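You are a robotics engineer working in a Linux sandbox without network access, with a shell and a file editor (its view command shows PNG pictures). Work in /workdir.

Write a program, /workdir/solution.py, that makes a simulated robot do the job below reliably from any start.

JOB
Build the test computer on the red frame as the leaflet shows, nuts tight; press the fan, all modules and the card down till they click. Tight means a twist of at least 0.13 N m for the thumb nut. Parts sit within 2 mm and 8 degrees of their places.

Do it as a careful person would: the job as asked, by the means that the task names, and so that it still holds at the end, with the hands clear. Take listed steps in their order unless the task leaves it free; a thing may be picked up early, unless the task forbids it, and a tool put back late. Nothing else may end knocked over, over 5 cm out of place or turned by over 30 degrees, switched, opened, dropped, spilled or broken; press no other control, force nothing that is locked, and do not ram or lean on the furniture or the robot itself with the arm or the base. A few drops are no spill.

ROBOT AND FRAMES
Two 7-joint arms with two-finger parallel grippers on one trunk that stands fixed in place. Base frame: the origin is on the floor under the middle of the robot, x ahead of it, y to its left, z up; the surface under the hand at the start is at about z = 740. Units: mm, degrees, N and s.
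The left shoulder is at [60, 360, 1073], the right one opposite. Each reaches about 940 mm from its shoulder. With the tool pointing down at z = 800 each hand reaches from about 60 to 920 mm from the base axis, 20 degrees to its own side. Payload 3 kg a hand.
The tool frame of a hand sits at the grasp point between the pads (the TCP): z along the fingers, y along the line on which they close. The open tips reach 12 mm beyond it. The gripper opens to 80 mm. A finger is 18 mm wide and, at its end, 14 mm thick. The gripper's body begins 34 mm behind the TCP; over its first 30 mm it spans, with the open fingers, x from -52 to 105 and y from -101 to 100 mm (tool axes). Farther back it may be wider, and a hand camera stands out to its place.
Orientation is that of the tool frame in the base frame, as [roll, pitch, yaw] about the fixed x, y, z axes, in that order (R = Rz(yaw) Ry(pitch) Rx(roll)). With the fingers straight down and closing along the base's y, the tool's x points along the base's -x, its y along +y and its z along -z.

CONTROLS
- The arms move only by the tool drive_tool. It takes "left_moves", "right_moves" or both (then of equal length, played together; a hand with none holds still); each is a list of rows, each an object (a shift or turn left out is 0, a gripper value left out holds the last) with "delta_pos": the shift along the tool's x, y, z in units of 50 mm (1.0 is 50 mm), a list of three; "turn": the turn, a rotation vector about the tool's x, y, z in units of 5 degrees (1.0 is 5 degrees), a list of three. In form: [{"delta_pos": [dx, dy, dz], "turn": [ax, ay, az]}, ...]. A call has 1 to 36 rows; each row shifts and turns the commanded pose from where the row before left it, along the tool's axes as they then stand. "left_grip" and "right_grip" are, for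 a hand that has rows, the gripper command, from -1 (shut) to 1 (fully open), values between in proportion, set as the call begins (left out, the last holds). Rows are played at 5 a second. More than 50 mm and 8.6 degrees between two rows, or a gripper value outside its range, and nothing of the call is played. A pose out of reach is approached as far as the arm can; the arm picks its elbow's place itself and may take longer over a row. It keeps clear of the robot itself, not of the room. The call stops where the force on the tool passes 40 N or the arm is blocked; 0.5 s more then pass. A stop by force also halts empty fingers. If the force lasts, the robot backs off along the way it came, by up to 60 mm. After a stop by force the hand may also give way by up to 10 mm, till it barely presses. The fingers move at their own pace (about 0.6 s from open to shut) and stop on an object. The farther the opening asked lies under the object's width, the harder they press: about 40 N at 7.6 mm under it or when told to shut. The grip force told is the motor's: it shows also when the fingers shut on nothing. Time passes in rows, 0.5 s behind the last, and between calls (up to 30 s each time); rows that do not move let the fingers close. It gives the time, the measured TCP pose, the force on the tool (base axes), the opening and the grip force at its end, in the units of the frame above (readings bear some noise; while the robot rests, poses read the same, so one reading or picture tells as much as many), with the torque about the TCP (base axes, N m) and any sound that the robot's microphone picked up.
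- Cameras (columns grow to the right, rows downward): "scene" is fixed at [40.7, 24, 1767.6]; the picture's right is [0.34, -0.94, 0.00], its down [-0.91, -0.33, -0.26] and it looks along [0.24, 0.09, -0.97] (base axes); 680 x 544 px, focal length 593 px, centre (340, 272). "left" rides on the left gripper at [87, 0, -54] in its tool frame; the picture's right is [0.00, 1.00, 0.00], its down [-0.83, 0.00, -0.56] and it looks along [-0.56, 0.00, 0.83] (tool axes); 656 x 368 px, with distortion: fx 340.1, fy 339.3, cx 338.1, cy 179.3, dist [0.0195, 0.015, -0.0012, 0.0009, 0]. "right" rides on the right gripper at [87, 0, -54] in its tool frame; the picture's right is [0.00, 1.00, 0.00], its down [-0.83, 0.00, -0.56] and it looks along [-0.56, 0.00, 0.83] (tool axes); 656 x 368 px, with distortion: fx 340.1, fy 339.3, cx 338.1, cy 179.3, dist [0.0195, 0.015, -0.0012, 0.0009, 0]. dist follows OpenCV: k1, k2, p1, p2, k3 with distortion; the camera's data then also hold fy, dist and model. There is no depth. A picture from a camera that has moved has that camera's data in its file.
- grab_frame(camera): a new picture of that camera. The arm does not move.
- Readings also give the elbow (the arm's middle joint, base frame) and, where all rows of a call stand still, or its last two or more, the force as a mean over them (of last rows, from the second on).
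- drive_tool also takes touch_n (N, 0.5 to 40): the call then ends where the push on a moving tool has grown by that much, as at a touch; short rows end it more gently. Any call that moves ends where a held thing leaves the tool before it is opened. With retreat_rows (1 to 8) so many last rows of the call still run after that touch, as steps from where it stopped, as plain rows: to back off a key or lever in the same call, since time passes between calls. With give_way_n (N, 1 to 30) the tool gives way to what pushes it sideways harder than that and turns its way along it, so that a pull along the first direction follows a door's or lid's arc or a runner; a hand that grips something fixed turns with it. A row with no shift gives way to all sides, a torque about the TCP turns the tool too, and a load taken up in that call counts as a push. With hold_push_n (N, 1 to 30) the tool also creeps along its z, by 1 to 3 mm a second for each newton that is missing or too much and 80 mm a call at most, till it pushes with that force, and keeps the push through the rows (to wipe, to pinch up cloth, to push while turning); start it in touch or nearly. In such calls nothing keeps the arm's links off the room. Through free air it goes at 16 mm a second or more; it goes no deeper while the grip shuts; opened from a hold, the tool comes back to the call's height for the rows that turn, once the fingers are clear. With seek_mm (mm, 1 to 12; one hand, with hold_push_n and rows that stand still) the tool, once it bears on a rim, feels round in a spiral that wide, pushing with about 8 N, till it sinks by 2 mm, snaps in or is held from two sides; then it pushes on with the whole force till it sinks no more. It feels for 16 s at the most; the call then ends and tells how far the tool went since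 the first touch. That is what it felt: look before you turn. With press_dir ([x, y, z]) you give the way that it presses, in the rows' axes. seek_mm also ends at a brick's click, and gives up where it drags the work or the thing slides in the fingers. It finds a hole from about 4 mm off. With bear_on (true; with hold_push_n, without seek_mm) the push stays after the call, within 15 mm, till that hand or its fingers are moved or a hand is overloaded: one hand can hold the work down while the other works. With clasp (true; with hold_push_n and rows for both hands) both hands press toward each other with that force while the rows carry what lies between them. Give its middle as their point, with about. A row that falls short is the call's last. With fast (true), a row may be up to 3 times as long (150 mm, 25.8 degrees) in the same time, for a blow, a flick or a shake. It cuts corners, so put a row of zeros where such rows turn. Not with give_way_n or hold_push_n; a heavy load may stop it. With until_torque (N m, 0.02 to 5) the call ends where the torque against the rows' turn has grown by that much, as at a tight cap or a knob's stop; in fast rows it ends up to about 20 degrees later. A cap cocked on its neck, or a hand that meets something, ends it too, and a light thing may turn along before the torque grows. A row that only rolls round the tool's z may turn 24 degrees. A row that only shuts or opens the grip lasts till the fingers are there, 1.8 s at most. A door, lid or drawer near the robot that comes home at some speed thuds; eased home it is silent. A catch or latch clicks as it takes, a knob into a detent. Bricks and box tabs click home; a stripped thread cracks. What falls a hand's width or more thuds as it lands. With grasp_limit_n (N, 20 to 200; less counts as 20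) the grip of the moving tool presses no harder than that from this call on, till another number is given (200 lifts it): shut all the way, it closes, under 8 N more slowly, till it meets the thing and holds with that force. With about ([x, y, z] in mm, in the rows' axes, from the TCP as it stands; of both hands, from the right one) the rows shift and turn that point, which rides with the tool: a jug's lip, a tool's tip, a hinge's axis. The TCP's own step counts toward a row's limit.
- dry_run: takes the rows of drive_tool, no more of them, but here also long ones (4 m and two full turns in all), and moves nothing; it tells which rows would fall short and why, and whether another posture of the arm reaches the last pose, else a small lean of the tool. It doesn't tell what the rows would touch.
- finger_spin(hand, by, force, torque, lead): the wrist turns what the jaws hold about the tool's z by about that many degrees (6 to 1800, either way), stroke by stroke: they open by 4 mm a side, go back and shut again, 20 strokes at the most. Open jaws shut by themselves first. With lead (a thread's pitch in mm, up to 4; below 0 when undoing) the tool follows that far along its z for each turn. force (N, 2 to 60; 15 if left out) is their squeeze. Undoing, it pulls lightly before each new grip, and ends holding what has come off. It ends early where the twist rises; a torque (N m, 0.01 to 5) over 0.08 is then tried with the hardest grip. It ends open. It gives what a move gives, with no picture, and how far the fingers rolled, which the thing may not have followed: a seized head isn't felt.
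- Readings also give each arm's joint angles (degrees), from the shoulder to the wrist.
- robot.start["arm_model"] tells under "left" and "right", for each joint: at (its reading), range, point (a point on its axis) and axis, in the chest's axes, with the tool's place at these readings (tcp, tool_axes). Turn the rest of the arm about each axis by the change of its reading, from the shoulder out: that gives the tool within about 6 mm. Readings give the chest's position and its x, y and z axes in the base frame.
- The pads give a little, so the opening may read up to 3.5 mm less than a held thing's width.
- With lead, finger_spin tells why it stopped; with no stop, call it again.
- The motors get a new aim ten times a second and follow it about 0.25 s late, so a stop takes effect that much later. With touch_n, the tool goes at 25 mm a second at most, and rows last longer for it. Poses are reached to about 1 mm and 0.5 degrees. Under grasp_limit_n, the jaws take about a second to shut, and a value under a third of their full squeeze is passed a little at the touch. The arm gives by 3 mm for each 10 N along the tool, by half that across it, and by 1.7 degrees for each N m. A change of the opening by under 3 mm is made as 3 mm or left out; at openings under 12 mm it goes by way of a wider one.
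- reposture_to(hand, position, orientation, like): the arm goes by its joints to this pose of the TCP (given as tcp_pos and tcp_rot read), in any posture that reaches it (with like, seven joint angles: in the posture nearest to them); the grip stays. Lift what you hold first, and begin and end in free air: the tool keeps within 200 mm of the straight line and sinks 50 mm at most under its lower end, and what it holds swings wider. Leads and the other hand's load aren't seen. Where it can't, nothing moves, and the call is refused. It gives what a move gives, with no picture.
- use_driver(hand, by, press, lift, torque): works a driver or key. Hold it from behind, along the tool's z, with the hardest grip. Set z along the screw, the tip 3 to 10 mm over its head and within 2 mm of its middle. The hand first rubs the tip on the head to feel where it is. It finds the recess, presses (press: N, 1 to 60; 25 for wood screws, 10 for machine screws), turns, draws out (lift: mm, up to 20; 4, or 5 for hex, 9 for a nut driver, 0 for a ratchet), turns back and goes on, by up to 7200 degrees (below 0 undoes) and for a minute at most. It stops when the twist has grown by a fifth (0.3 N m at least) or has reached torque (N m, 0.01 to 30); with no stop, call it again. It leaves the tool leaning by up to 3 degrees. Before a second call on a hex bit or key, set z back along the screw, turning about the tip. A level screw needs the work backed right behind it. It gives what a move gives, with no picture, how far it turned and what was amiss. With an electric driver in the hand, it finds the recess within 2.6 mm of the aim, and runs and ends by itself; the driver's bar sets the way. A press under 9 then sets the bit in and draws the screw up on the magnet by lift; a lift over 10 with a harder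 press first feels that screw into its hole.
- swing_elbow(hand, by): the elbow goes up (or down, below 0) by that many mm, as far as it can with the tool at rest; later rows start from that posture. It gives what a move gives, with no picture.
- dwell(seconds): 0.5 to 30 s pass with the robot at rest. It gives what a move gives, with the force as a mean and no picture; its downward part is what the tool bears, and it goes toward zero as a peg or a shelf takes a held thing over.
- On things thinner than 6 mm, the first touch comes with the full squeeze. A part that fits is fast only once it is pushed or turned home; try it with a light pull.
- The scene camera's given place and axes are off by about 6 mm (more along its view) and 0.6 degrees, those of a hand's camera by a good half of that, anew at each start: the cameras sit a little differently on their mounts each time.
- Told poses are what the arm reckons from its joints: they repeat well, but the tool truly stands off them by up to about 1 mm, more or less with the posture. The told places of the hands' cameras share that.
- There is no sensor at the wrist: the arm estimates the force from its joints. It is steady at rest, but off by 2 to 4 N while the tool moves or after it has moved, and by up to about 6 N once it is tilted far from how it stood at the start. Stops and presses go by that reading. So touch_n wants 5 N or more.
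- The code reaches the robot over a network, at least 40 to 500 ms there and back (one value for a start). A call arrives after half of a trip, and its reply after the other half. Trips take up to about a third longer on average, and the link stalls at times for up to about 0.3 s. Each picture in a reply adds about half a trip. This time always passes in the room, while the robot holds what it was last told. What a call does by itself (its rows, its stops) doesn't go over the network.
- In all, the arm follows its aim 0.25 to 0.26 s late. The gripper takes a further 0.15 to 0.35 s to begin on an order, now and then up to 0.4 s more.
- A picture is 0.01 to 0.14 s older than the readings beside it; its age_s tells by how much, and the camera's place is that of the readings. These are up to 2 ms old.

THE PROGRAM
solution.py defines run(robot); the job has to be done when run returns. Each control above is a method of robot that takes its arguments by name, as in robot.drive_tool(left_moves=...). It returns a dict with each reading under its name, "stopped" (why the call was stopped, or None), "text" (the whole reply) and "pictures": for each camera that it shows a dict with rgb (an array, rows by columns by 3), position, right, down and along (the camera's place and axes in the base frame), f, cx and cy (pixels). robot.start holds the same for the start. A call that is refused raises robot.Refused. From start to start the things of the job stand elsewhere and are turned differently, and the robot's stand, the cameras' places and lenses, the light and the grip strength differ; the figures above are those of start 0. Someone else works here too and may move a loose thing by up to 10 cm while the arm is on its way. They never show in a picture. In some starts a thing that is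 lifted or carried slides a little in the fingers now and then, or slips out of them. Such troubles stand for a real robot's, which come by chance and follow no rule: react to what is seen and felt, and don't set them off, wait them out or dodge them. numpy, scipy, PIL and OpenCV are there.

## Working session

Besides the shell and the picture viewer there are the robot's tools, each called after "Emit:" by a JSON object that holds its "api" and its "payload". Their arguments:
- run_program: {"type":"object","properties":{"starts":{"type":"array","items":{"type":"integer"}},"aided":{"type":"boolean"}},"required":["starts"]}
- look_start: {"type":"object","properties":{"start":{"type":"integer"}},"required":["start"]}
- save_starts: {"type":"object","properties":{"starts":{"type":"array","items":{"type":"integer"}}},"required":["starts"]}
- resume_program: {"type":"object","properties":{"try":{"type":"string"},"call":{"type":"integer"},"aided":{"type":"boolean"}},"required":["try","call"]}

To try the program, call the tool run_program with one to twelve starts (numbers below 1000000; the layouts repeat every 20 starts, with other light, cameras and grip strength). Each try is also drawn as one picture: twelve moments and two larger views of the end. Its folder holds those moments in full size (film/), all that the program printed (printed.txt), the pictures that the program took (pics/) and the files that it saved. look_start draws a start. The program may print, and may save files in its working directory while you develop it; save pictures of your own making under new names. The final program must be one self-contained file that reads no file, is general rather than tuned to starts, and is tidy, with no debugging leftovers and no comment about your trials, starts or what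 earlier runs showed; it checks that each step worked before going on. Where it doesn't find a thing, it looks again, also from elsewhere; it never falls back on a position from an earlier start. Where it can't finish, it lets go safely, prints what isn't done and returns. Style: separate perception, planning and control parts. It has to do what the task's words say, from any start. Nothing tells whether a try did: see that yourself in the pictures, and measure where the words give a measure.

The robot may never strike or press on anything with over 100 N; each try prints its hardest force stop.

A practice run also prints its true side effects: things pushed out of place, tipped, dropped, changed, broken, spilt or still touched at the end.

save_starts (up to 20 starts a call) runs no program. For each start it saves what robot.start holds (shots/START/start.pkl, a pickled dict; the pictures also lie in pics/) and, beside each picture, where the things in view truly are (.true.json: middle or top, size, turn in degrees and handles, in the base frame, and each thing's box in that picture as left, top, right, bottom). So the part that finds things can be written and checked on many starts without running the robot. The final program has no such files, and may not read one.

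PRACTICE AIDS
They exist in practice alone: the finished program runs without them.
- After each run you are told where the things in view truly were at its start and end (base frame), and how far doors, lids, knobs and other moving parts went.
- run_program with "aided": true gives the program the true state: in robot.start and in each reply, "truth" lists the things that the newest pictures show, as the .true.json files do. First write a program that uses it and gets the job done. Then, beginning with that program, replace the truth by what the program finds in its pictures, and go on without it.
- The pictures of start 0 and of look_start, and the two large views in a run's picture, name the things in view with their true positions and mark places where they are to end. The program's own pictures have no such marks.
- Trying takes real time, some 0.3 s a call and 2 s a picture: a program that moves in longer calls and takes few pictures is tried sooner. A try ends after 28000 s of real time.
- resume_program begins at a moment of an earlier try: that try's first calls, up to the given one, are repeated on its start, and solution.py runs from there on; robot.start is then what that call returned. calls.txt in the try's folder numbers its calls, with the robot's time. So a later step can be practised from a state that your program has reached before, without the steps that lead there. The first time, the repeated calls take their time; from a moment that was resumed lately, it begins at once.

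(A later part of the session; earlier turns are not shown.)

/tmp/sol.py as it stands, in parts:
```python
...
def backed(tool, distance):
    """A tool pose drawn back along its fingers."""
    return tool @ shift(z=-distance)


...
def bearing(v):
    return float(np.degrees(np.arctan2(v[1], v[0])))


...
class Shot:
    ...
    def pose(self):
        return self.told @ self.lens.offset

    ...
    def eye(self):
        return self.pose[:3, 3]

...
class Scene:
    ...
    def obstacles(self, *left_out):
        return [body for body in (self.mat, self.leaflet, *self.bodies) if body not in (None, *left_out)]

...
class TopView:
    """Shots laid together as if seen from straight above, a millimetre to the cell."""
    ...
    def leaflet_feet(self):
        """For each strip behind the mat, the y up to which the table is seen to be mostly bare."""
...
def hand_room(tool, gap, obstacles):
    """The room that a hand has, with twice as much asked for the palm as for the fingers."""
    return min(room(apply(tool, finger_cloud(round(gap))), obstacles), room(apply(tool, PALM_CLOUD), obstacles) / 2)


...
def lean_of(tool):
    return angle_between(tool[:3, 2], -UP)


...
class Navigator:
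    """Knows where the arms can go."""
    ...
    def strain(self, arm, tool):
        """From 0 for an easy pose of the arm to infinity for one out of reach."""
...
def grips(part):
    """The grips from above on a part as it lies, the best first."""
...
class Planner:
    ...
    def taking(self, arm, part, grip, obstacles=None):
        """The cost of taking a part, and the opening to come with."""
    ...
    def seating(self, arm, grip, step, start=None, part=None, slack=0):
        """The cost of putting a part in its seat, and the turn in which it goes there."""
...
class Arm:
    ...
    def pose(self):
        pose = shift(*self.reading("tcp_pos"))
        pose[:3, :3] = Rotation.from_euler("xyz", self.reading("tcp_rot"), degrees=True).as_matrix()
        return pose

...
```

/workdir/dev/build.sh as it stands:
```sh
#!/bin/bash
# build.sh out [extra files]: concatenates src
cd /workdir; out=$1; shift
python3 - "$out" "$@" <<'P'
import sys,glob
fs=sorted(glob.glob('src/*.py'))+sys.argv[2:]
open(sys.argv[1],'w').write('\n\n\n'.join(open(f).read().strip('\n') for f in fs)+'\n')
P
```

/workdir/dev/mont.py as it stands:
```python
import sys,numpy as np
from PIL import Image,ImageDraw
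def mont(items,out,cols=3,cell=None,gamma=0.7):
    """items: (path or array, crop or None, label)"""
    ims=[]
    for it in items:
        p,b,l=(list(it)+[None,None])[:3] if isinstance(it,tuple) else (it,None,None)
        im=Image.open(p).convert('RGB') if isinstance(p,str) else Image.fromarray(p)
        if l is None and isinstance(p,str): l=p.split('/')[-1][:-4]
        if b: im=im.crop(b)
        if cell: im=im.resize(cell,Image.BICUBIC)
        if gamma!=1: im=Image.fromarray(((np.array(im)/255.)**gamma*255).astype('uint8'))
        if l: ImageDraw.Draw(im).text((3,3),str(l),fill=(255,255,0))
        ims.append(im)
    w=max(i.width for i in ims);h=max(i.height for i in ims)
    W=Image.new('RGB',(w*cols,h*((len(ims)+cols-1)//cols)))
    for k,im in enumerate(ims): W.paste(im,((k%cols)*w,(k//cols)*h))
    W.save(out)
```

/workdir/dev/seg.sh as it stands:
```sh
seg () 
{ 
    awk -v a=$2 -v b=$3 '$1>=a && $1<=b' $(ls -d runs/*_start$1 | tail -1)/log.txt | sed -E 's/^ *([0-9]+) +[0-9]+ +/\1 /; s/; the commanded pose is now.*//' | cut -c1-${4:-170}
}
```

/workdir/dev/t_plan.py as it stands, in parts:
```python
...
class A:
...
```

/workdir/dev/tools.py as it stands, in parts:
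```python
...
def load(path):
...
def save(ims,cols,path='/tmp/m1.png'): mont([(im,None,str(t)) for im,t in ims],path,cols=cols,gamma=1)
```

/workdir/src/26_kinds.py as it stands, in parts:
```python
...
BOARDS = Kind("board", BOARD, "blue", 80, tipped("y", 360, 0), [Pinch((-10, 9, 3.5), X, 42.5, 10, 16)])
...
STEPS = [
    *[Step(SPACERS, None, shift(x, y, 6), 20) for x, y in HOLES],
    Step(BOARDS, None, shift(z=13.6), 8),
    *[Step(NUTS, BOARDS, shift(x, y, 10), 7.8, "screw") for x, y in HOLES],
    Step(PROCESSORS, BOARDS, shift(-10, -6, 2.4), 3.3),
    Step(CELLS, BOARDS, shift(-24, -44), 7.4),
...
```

```bash
cd /workdir; cat > /tmp/t1.py <<'E'
from tools import *
from t_plan import A
for run,stt in (('053_start302','state04'),('053_start304','state04')):
    i,calls,sc,_,_=load(run+'/'+stt)
    st=pickle.load(open(f'/workdir/runs/{run}/start.pkl','rb'));arms=[A(s,st) for s in ('right','left')];pl=Planner(Navigator(sc,arms))
    p=[p for p in sc.loose if p.kind is BOARDS][0];print(run,p.pose[:3,3],bearing(p.pose[:3,0]),p.tilt,p.score)
    print([ (b[0][0].round(),) for b in []], sc.leaflet.shape.bounds)
    for g in grips(p)[:14]:
        t=p.pose@g.pose;o=sc.obstacles(p)
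        print(g.pinch.pose[:3,3],'lean %d'%lean_of(t),'yaw %d'%bearing(t[:3,0]),'room',{(b.kind.name if hasattr(b,'kind') else 'leaf' if b is sc.leaflet else 'x'):round(float(r),1) for b in o for r in [min(hand_room(backed(t,k),g.openings[1],[b]) for k in (0,25,50))] if r<3},'strain %.1f'%pl.strain(arms[1],t),'take',pl.taking(arms[1],p,g),'seat',[round(pl.seating(a,g,STEPS[4],t,p)[0],1) for a in arms])
E
dev/py /tmp/t1.py; sed -n '/^BOARDS/,/^PROC/p' src/26_kinds.py
```

```text
053_start302 [587.94 382.16 753.47] -0.2786137285332608 7.8591949632353915 0.7700731620458208
[] [[-320.    0.  -20.]
 [ 400.  400.  380.]]
[-10.    9.    3.5] lean 0 yaw 89 room {'leaf': -2.7} strain 0.0 take (inf, None) seat [np.float64(0.8), np.float64(0.8)]
[-10.    9.    3.5] lean 0 yaw -90 room {'leaf': -2.7} strain 0.0 take (inf, None) seat [np.float64(0.8), np.float64(0.8)]
[-10.    9.    3.5] lean 7 yaw 89 room {'leaf': -3.4} strain 0.0 take (inf, None) seat [np.float64(2.0), np.float64(2.0)]
[-10.    9.    3.5] lean 7 yaw -90 room {'leaf': -3.4} strain 0.0 take (inf, None) seat [np.float64(2.0), np.float64(2.0)]
[-10.    9.    3.5] lean 7 yaw 89 room {'leaf': -2.4} strain 0.0 take (inf, None) seat [np.float64(0.4), np.float64(0.4)]
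[-10.    9.    3.5] lean 7 yaw -90 room {'leaf': -2.4} strain 0.0 take (inf, None) seat [np.float64(0.4), np.float64(0.4)]
[-10.    9.    3.5] lean 14 yaw 89 room {'leaf': -4.4} strain 0.0 take (inf, None) seat [inf, inf]
[-10.    9.    3.5] lean 14 yaw -90 room {'leaf': -4.4} strain 0.1 take (inf, None) seat [inf, inf]
[-10.    9.    3.5] lean 15 yaw 89 room {'leaf': -2.4} strain 0.0 take (inf, None) seat [np.float64(0.8), np.float64(0.8)]
[-10.    9.    3.5] lean 15 yaw -90 room {'leaf': -2.4} strain 0.0 take (inf, None) seat [np.float64(0.8), np.float64(0.8)]
[-10.    9.    3.5] lean 0 yaw 89 room {'leaf': -2.3} strain 0.0 take (inf, None) seat [np.float64(0.8), np.float64(0.8)]
[-10.    9.    3.5] lean 0 yaw -90 room {'leaf': -2.3} strain 0.0 take (inf, None) seat [np.float64(0.8), np.float64(0.8)]
[-10.    9.    3.5] lean 7 yaw 89 room {'leaf': -3.0} strain 0.0 take (inf, None) seat [np.float64(2.0), np.float64(2.0)]
[-10.    9.    3.5] lean 7 yaw -90 room {'leaf': -3.0} strain 0.0 take (inf, None) seat [np.float64(2.0), np.float64(2.0)]
BOARDS = Kind("board", BOARD, "blue", 80, tipped("y", 360, 0), [Pinch((-10, 9, 3.5), X, 42.5, 10, 16)])
PROCESSORS = Kind("processor", PROCESSOR, "green", 22, tipped("y", 90, 0),Traceback (most recent call last):
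  File "/tmp/t1.py", line 6, in <module>
    p=[p for p in sc.loose if p.kind is BOARDS][0];print(run,p.pose[:3,3],bearing(p.pose[:3,0]),p.tilt,p.score)
      ~~~~~~~~~~~~~~~~~~~~~~~~~~~~~~~~~~~~~~~~~^^^
IndexError: list index out of range
```

```bash
cd /workdir; sed -n '/^class TopView/,/^def guesses_at/p' src/35_finding.py; . dev/seg.sh; seg 304 0 22 250 | head; seg 304 118 140 220; cat src/27_hand.py
```

```text
class TopView:
    """Shots laid together as if seen from straight above, a millimetre to the cell."""

    def __init__(self, shots, scene):
        x, y = self.x, self.y = np.meshgrid(np.arange(-520, 460.0), np.arange(-244, 220.0))
        self.points = apply(scene.mat.pose, np.stack([x, y, np.full_like(x, -2)], -1))
        coarse = self.points[2::4, 2::4].reshape(-1, 3)
        worth = np.array([shot.worth(coarse) for shot in shots])
        best = np.where(worth.max(0) > 0, worth.argmax(0), -1).reshape(-1, x.shape[1] // 4).repeat(4, 0).repeat(4, 1)
        self.colours = np.full(self.points.shape, 0.45, np.float32)
        for number, shot in enumerate(shots):
            self.colours[best == number] = shot.colours(shot.project(self.points))[best == number]
        self.scene, self.tints = scene, tint(self.colours)

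    def leaflet_feet(self):
        """For each strip behind the mat, the y up to which the table is seen to be mostly bare."""
        hues, x, y = self.tints[..., :2], self.x[0], self.y[:, 0]
        wood = np.median(hues[(y > 128) & (y < 144)][:, (x > -300) & (x < 360)], (0, 1))
        covered = np.linalg.norm(hues - wood, axis=-1) > 0.5 * np.linalg.norm(wood)
        rows = [(covered[:, (x >= low) & (x < high)].mean(1) > 0.4) & (y >= LEAFLET_FOOT) for low, high in LEAFLET_STRIPS]
        feet = np.pad([y[row].min(initial=y[-1]) for row in rows], 1, "edge")
        return np.maximum(np.min([feet[:-2], feet[1:-1] - 8, feet[2:]], 0), LEAFLET_FOOT)

    def cue(self, name):
        """From 0 to 1 for each cell, with what the known things account for left out."""
        darkest = self.colours.min(-1)
        if name == "bright":
            cue, materials = np.clip((darkest - 0.3) / 0.6, 0, 1), ("white", "metal", "steel")
        elif name == "dark":
            cue, materials = np.clip((0.4 - self.tints[..., 2]) / 0.2, 0, 1), ("black", "dark", "grey")
        elif name == "hub":
            return self.cue("bright") * np.minimum(2 * cv2.blur(self.cue("dark"), (41, 41)), 1) ** 2
        elif name == "ribbed":
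            cue, materials = np.clip(np.abs(darkest - cv2.blur(darkest, (5, 5))) / 0.1, 0, 1), MATERIAL_NAMES
        else:
            cue, materials = likeness(self.tints, name).astype(np.float32) ** 2, (name,)
        expected = self.scene.heights(self.points[2::4, 2::4].reshape(-1, 3), self.scene.obstacles(self.scene.mat))[1]
        known = np.isin(expected, [MATERIAL_NAMES.index(material) for material in (*materials, "hole")])
        known = cv2.dilate(known.reshape(-1, cue.shape[1] // 4).astype(np.uint8), np.ones((3, 3), np.uint8))
        return np.where(known.repeat(4, 0).repeat(4, 1), np.minimum(cue, np.median(cue)), cue)

    def spots(self, kind, count):
        """The places that stand out from all sides as this kind of part would, each with its strength."""
        cue, step = self.cue(kind.cue), max(kind.spot // 8, 1)
        cue, spot = cv2.blur(cue, (step, step))[::step, ::step], kind.spot // step
        if step > 1:
            cue = np.minimum(2 * cv2.blur(cue, (3, 3)), 1)
        disc = cv2.getStructuringElement(cv2.MORPH_ELLIPSE, (2 * spot + 1,) * 2).astype(np.float32)
        inner = cv2.filter2D(cue, -1, disc / disc.sum())
        beside = np.sort([np.roll(inner, np.round(2.2 * spot * np.array([np.cos(phase), np.sin(phase)])).astype(int), (0, 1))
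                          for phase in np.radians(np.arange(0, 360, 36))], 0)
        response = inner - beside[-4:].mean(0)
        peaks = (response >= cv2.dilate(response, disc.astype(np.uint8))) & (response > 0.04)
        order = np.argsort(-response[peaks])[:count]
        return zip(self.points[::step, ::step][peaks][order], response[peaks][order] / response.max())


def best_shots(shots, point, radius, count=2):
    """The shots that show most of what lies round a point."""
    ring = point + radius * np.array([(0, 0, 0), (1, 0, 0), (-1, 0, 0), (0, 1, 0), (0, -1, 0)])
    worth = np.array([shot.worth(ring) @ shot.shows(ring) * shot.shows(ring).sum() for shot in shots])
    return [shots[i] for i in np.argsort(-worth)[:count] if worth[i] > 0]


def guesses_at(kind, point, eye, scene):
11 calib 0.76 0.83 [-1.3  0.  -5.7 -0.2  0.1  0.1] [575.8 177.  757.1] -90.08 5
20 calib 0.73 0.85 [ 1.7  0.5  1.  -0.4  0.2 -0.1] [575.8 178.6 757.7] -89.92 4
20 stock - [] + drive(615,-132 t0 s100) module(610,-29 t0 s100) module(610,-75 t0 s100) card(374,-151 t74 s77) module(423,-88 t0 s80) sink(375,373 t1 s54) fan(512,-213 t10 s83) processor(441,459 t1 s100) cell(567,-174 t0 s98) nut(372,89 t0 s85) nut(7
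20 === step 0 spacer real 288
20 take spacer [693.2 282.3 753.7] t0 left cost 1.7 lean 0 open 25  
121 stock - ['sink'] + sink(374,372 t8 s70) n 17
128 stock - [] +  n 17
128 TROUBLE Trouble no board is in sight and within reach
134 stock - [] +  n 17
# The hand, in the tool's axes.
WIDEST = 80.0
TIPS = 12.0  # how far the fingertips reach beyond the TCP


def on_finger(side, gap, pieces):
    return [solid for x, across, *rest in pieces
            for solid in box(x, sorted(side * (gap / 2 + y) for y in across), *rest)]


@functools.lru_cache(64)
def fingers(gap):
    slices = [(9, 14, (3, TIPS)), (9.5, 14.5, (-4, 3)), (10, 18, (-10, -4)), (10.5, 22, (-18, -10)), (10.5, 26, (-34, -18))]
    return Shape(*[on_finger(side, gap, [(x, (0, y), z, "black", False) for x, y, z in slices]) for side in (-1, 1)])


@functools.lru_cache(64)
def finger_cloud(gap):
    return fingers(gap).surface(3.5)


# The gripper's body, the camera on its bracket, and the wrist.
PALM = Shape(*[box(x, y, z, "white", False) for x, y, z in [
    (17, 101, (-44, -34)), (30, 101, (-100, -44)), ((-52, -30), 20, (-78, -38)), ((30, 80), 14, (-100, -60)),
    ((86, 104), 16, (-85, -44)), ((74, 114), 16, (-85, -58)), (50, 50, (-260, -100)), ((-72, 0), (-78, 0), (-165, -115))]])
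PALM_CLOUD = PALM.surface(7.0)

# The sides of the open fingertips that the hand's camera sees.
FINGER_FACES = [Shape(on_finger(side, WIDEST, [
    ((8.98, 9), (1.5, 9.2), (-4, 9.3), "black", True), ((8.98, 9), (9.2, 14.3), (-4, 9.3), "white", True),
    ((8.98, 9), (-2, 1.5), (-7, 9.3), "black", False), ((8.98, 9), (1.5, 9.2), (-7, -4), "black", False),
    ((8.98, 9), (9.2, 14.3), (-7, -4), "white", False)])) for side in (-1, 1)]
```

```bash
cd /workdir; cat > /tmp/t1.py <<'E'
from tools import *
import glob
ims=[]
for run in ('053_start302','053_start304'):
    f=sorted(glob.glob(f'/workdir/runs/{run}/stock*.pk'))[0]
    S,sc,_=load(run+'/'+os.path.basename(f)[:-3]);V=TopView(S,sc);print(np.round(V.leaflet_feet()))
    b=[s for s in S if s.eye[1]>sc.frame.pose[1,3]+150]
    for s in b[:2]: ims.append(((np.clip(s.raw*s.lens.balance,0,1)**0.75*255).astype('uint8'),run))
save(ims,2)
E
dev/py /tmp/t1.py; grep -n "def save" -A8 dev/tools.py
```

```text
[152. 152. 152. 188. 180. 185. 189. 193. 197. 201. 205. 211.]
[152. 152. 152. 152. 160. 172. 175. 177. 180. 183. 188. 196.]
101:def save(ims,cols,path='/tmp/m1.png'): mont([(im,None,str(t)) for im,t in ims],path,cols=cols,gamma=1)
```

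View /tmp/m1.png

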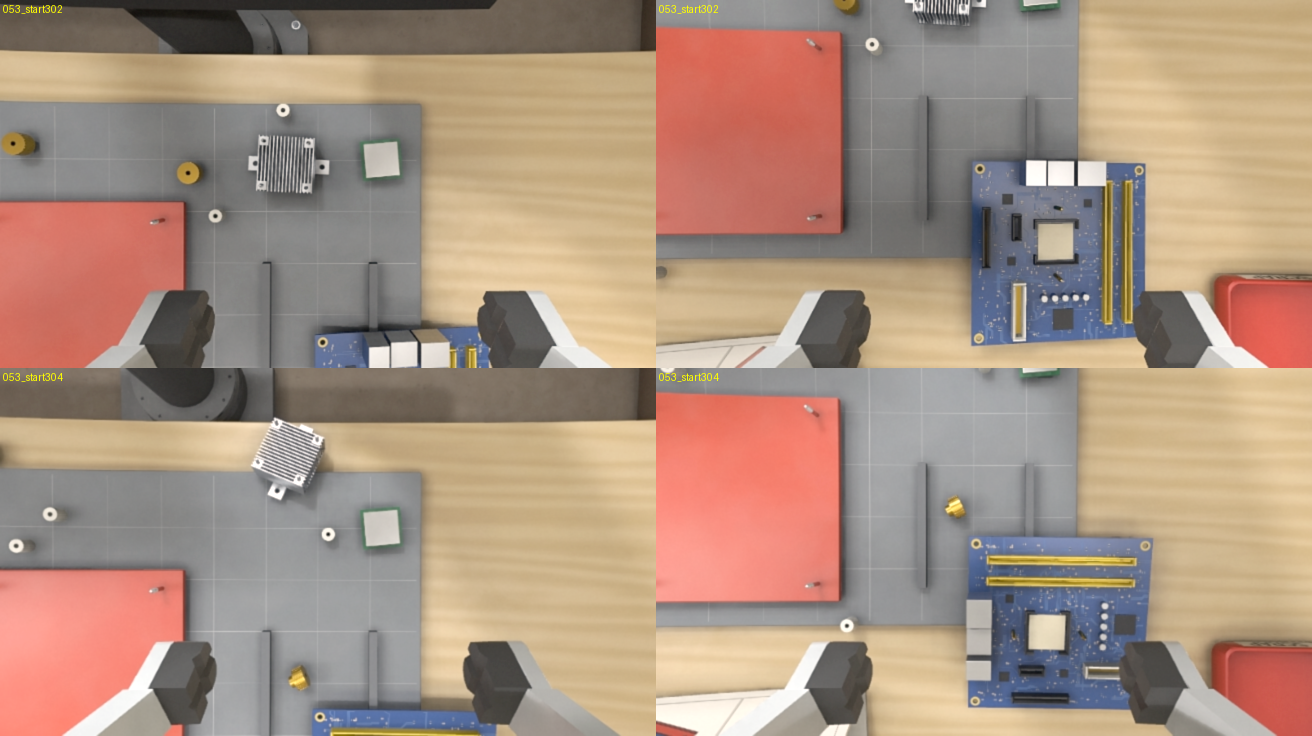

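```bash
cd /workdir; sed -n '/^def guesses_at/,$p' src/35_finding.py; . dev/seg.sh; seg 304 134 150 220
```

```text
def guesses_at(kind, point, eye, scene):
    """A part at rest in each of its stances and yaws, with its middle on the ray from the eye to a point."""
    guesses, slant = [], (point - eye) / (point - eye)[2]
    for orientation in kind.orientations():
        part = Part(kind, placed(orientation, point - apply(orientation, kind.shape.bounds.mean(0))))
        part.pose = shift(*-scene.drop(part) * slant) @ part.pose
        guesses.append(part)
    return guesses


def best_guess(guesses, shots, others, reach, tries=3):
    """Fits the likeliest guesses, each known to within reach mm, and returns the best with its agreement."""
    shot = shots[0]
    pixels = int(np.clip(reach * shot.focal[0] / np.linalg.norm(guesses[0].middle - shot.eye), 9, 40))
    scores = [Trace(shot, guess, [*others, *shot.riders]).sweep(pixels) for guess in guesses]
    fitted = []
    for i in np.argsort(scores)[::-1][:tries]:
        part = Part(guesses[i].kind, guesses[i].pose)
        small = part.shape.radius < 20
        freedom = np.array([reach, reach, 2, 3, 3, 10] if small else [reach, reach, 5, 8, 8, 8])
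        fit(part, shots[:1], freedom * (1, 1, 0.1, 0.1, 0.1, 1), others, (pixels, 6))
        fitted.append((fit(part, shots, freedom, others, (6, 4, 3, 2)), part))
    return max(fitted, key=lambda entry: entry[0])


def level(part, scene):
    """Puts a round part that nearly rests flat exactly so, with its y axis level, and tells whether it rests flat."""
    if not part.kind.round:
        return False
    axis = part.upturned[:3, 2]
    tilt = angle_between(axis, UP)
    stance = min((0, 45, 90, 180), key=lambda angle: abs(angle - tilt))
    yaw = turn("z", bearing(axis if 12 < tilt < 168 else part.pose[:3, 1]) - 90 * (not 12 < tilt < 168))
    flat = Part(part.kind, placed(yaw @ turn("y", stance), part.pose[:3, 3]))
    if abs(tilt - stance) < 12 and abs(scene.drop(flat)) < 3.5:
        part.pose = raised(flat.pose, -scene.drop(flat))
        return True
    part.pose = placed(turn("z", bearing(axis)) @ turn("y", tilt), part.pose[:3, 3])
    return False


def settled(part, scene):
    """The pose into which a part falls that is let go nearly upright, upside down or on its side."""
    axis = part.upturned[:3, 2]
    if scene.stand_of(part) is not None:
        return part.pose
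    if abs(axis[2]) > 0.7:
        pose = aligning(axis, UP * axis[2]) @ part.upturned
    else:
        pose = turn("z", bearing(axis)) @ turn("y", 90) if part.kind.round else part.pose
    pose = placed(pose, part.pose[:3, 3])
    return raised(pose, -scene.drop(Part(part.kind, pose)))


def overlap(a, b):
    """Whether two bodies take up much the same room."""
    return min(a.distance(b.middle[None])[0], b.distance(a.middle[None])[0]) < 1


def evidence(part, shots, others):
    """How well the shots show a part, each by itself, as they may disagree by a millimetre or two."""
    return np.mean([fit(Part(part.kind, part.pose), [shot], np.array([2, 2, 0.5, 2, 2, 3]), others, (6, 3, 2))
                    for shot in shots])


def accounted_for(part, known):
    """Whether what looks like a part is one that is known already, or something on top of its like."""
    return any(overlap(part, other) or other.kind is part.kind and
               np.linalg.norm((part.middle - other.middle)[:2]) < min(part.shape.radius, 11) + 2 for other in known)


def find_parts(kind, count, shots, view, scene):
    """Up to count parts of a kind that the shots show and that the scene does not hold yet."""
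    found, known = [], [*scene.loose, *scene.built]
    strayed = scene.stray is not None and scene.stray.kind is kind
    for stand in kind.stands:
        part = Part(kind, scene.holders.pose @ stand)
        near = best_shots(shots, part.middle, kind.spot, 3)
        if near and not accounted_for(part, known):
            fit(part, near, np.array([2, 2, 1, 2, 2, 2]), scene.bodies, (5, 3, 2))
            part.score = min((1.15 if strayed else 1.7) * evidence(part, near, scene.bodies), 1)
            found.append(part)
    if strayed or sum(part.score > SEEN + 0.25 for part in found) < count:
        for point, strength in view.spots(kind, 2 * count + 3):
            near = best_shots(shots, point, 0.6 * kind.shape.radius)
            if near:
                part = best_guess(guesses_at(kind, point, near[0].eye, scene), near, scene.bodies, 6 + kind.spot / 4)[1]
                part.score = evidence(part, near, scene.bodies) * (0.7 + 0.3 * strength)
                found.append(part)
    if strayed and not kind.round:
        found += Dragnet(shots, scene).find()
    found = [part for part in found if part.score > (0.6 * SEEN if strayed and kind.thin else SEEN)]
    for part in found:
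        part.score *= 0.7 ** sum(other.kind is kind and other.distance(part.cloud).mean() < 1.5 for other in scene.missed)
        part.score *= 0.8 + 0.2 * scene.nearness(part.middle) if strayed else 1
    parts = []
    for part in sorted(found, key=lambda part: -part.score):
        if not accounted_for(part, known + parts):
            level(part, scene)
            if strayed and not kind.round:
                part.shots = best_shots(shots, part.middle, 0.6 * kind.shape.radius)
                part.pose = named_as_before(part, scene.stray.pose, part.shots)
            parts.append(part)
    return parts[:count]
134 stock - [] +  n 17
141 stock - [] + board(696,478 t7 s78) n 18
144 base frame 0.82 [ 0.5  0.2 -0.3 -0. ] total [ 0.6 -0.9 -0.2 -0.3]
146 base frame 0.74 [-0.4 -0.4  0.4  0. ] total [ 0.2 -1.3  0.2 -0.3]
146 take board [696.8 478.8 765.1] t7 left cost 1.2 lean 7 open 55  
150 reloc board 0.64 [-0.2  0.8 -0.1 -0.2 -0.1 -0. ] t7 TRUE[-0.5  0.4 -0.1] t7 y89.0
```

```bash
cd /workdir && wc -l src/*
```

```text
    10 src/00_head.py
    98 src/10_geometry.py
   181 src/20_shapes.py
    75 src/25_parts.py
   157 src/26_kinds.py
    32 src/27_hand.py
   260 src/30_vision.py
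   301 src/35_finding.py
   137 src/36_strays.py
   165 src/38_tracking.py
    99 src/50_kinematics.py
   130 src/55_planning.py
   320 src/56_grasping.py
   277 src/60_arm.py
   113 src/65_survey.py
   173 src/70_handling.py
   210 src/75_fitting.py
   120 src/80_job.py
  2858 total
```

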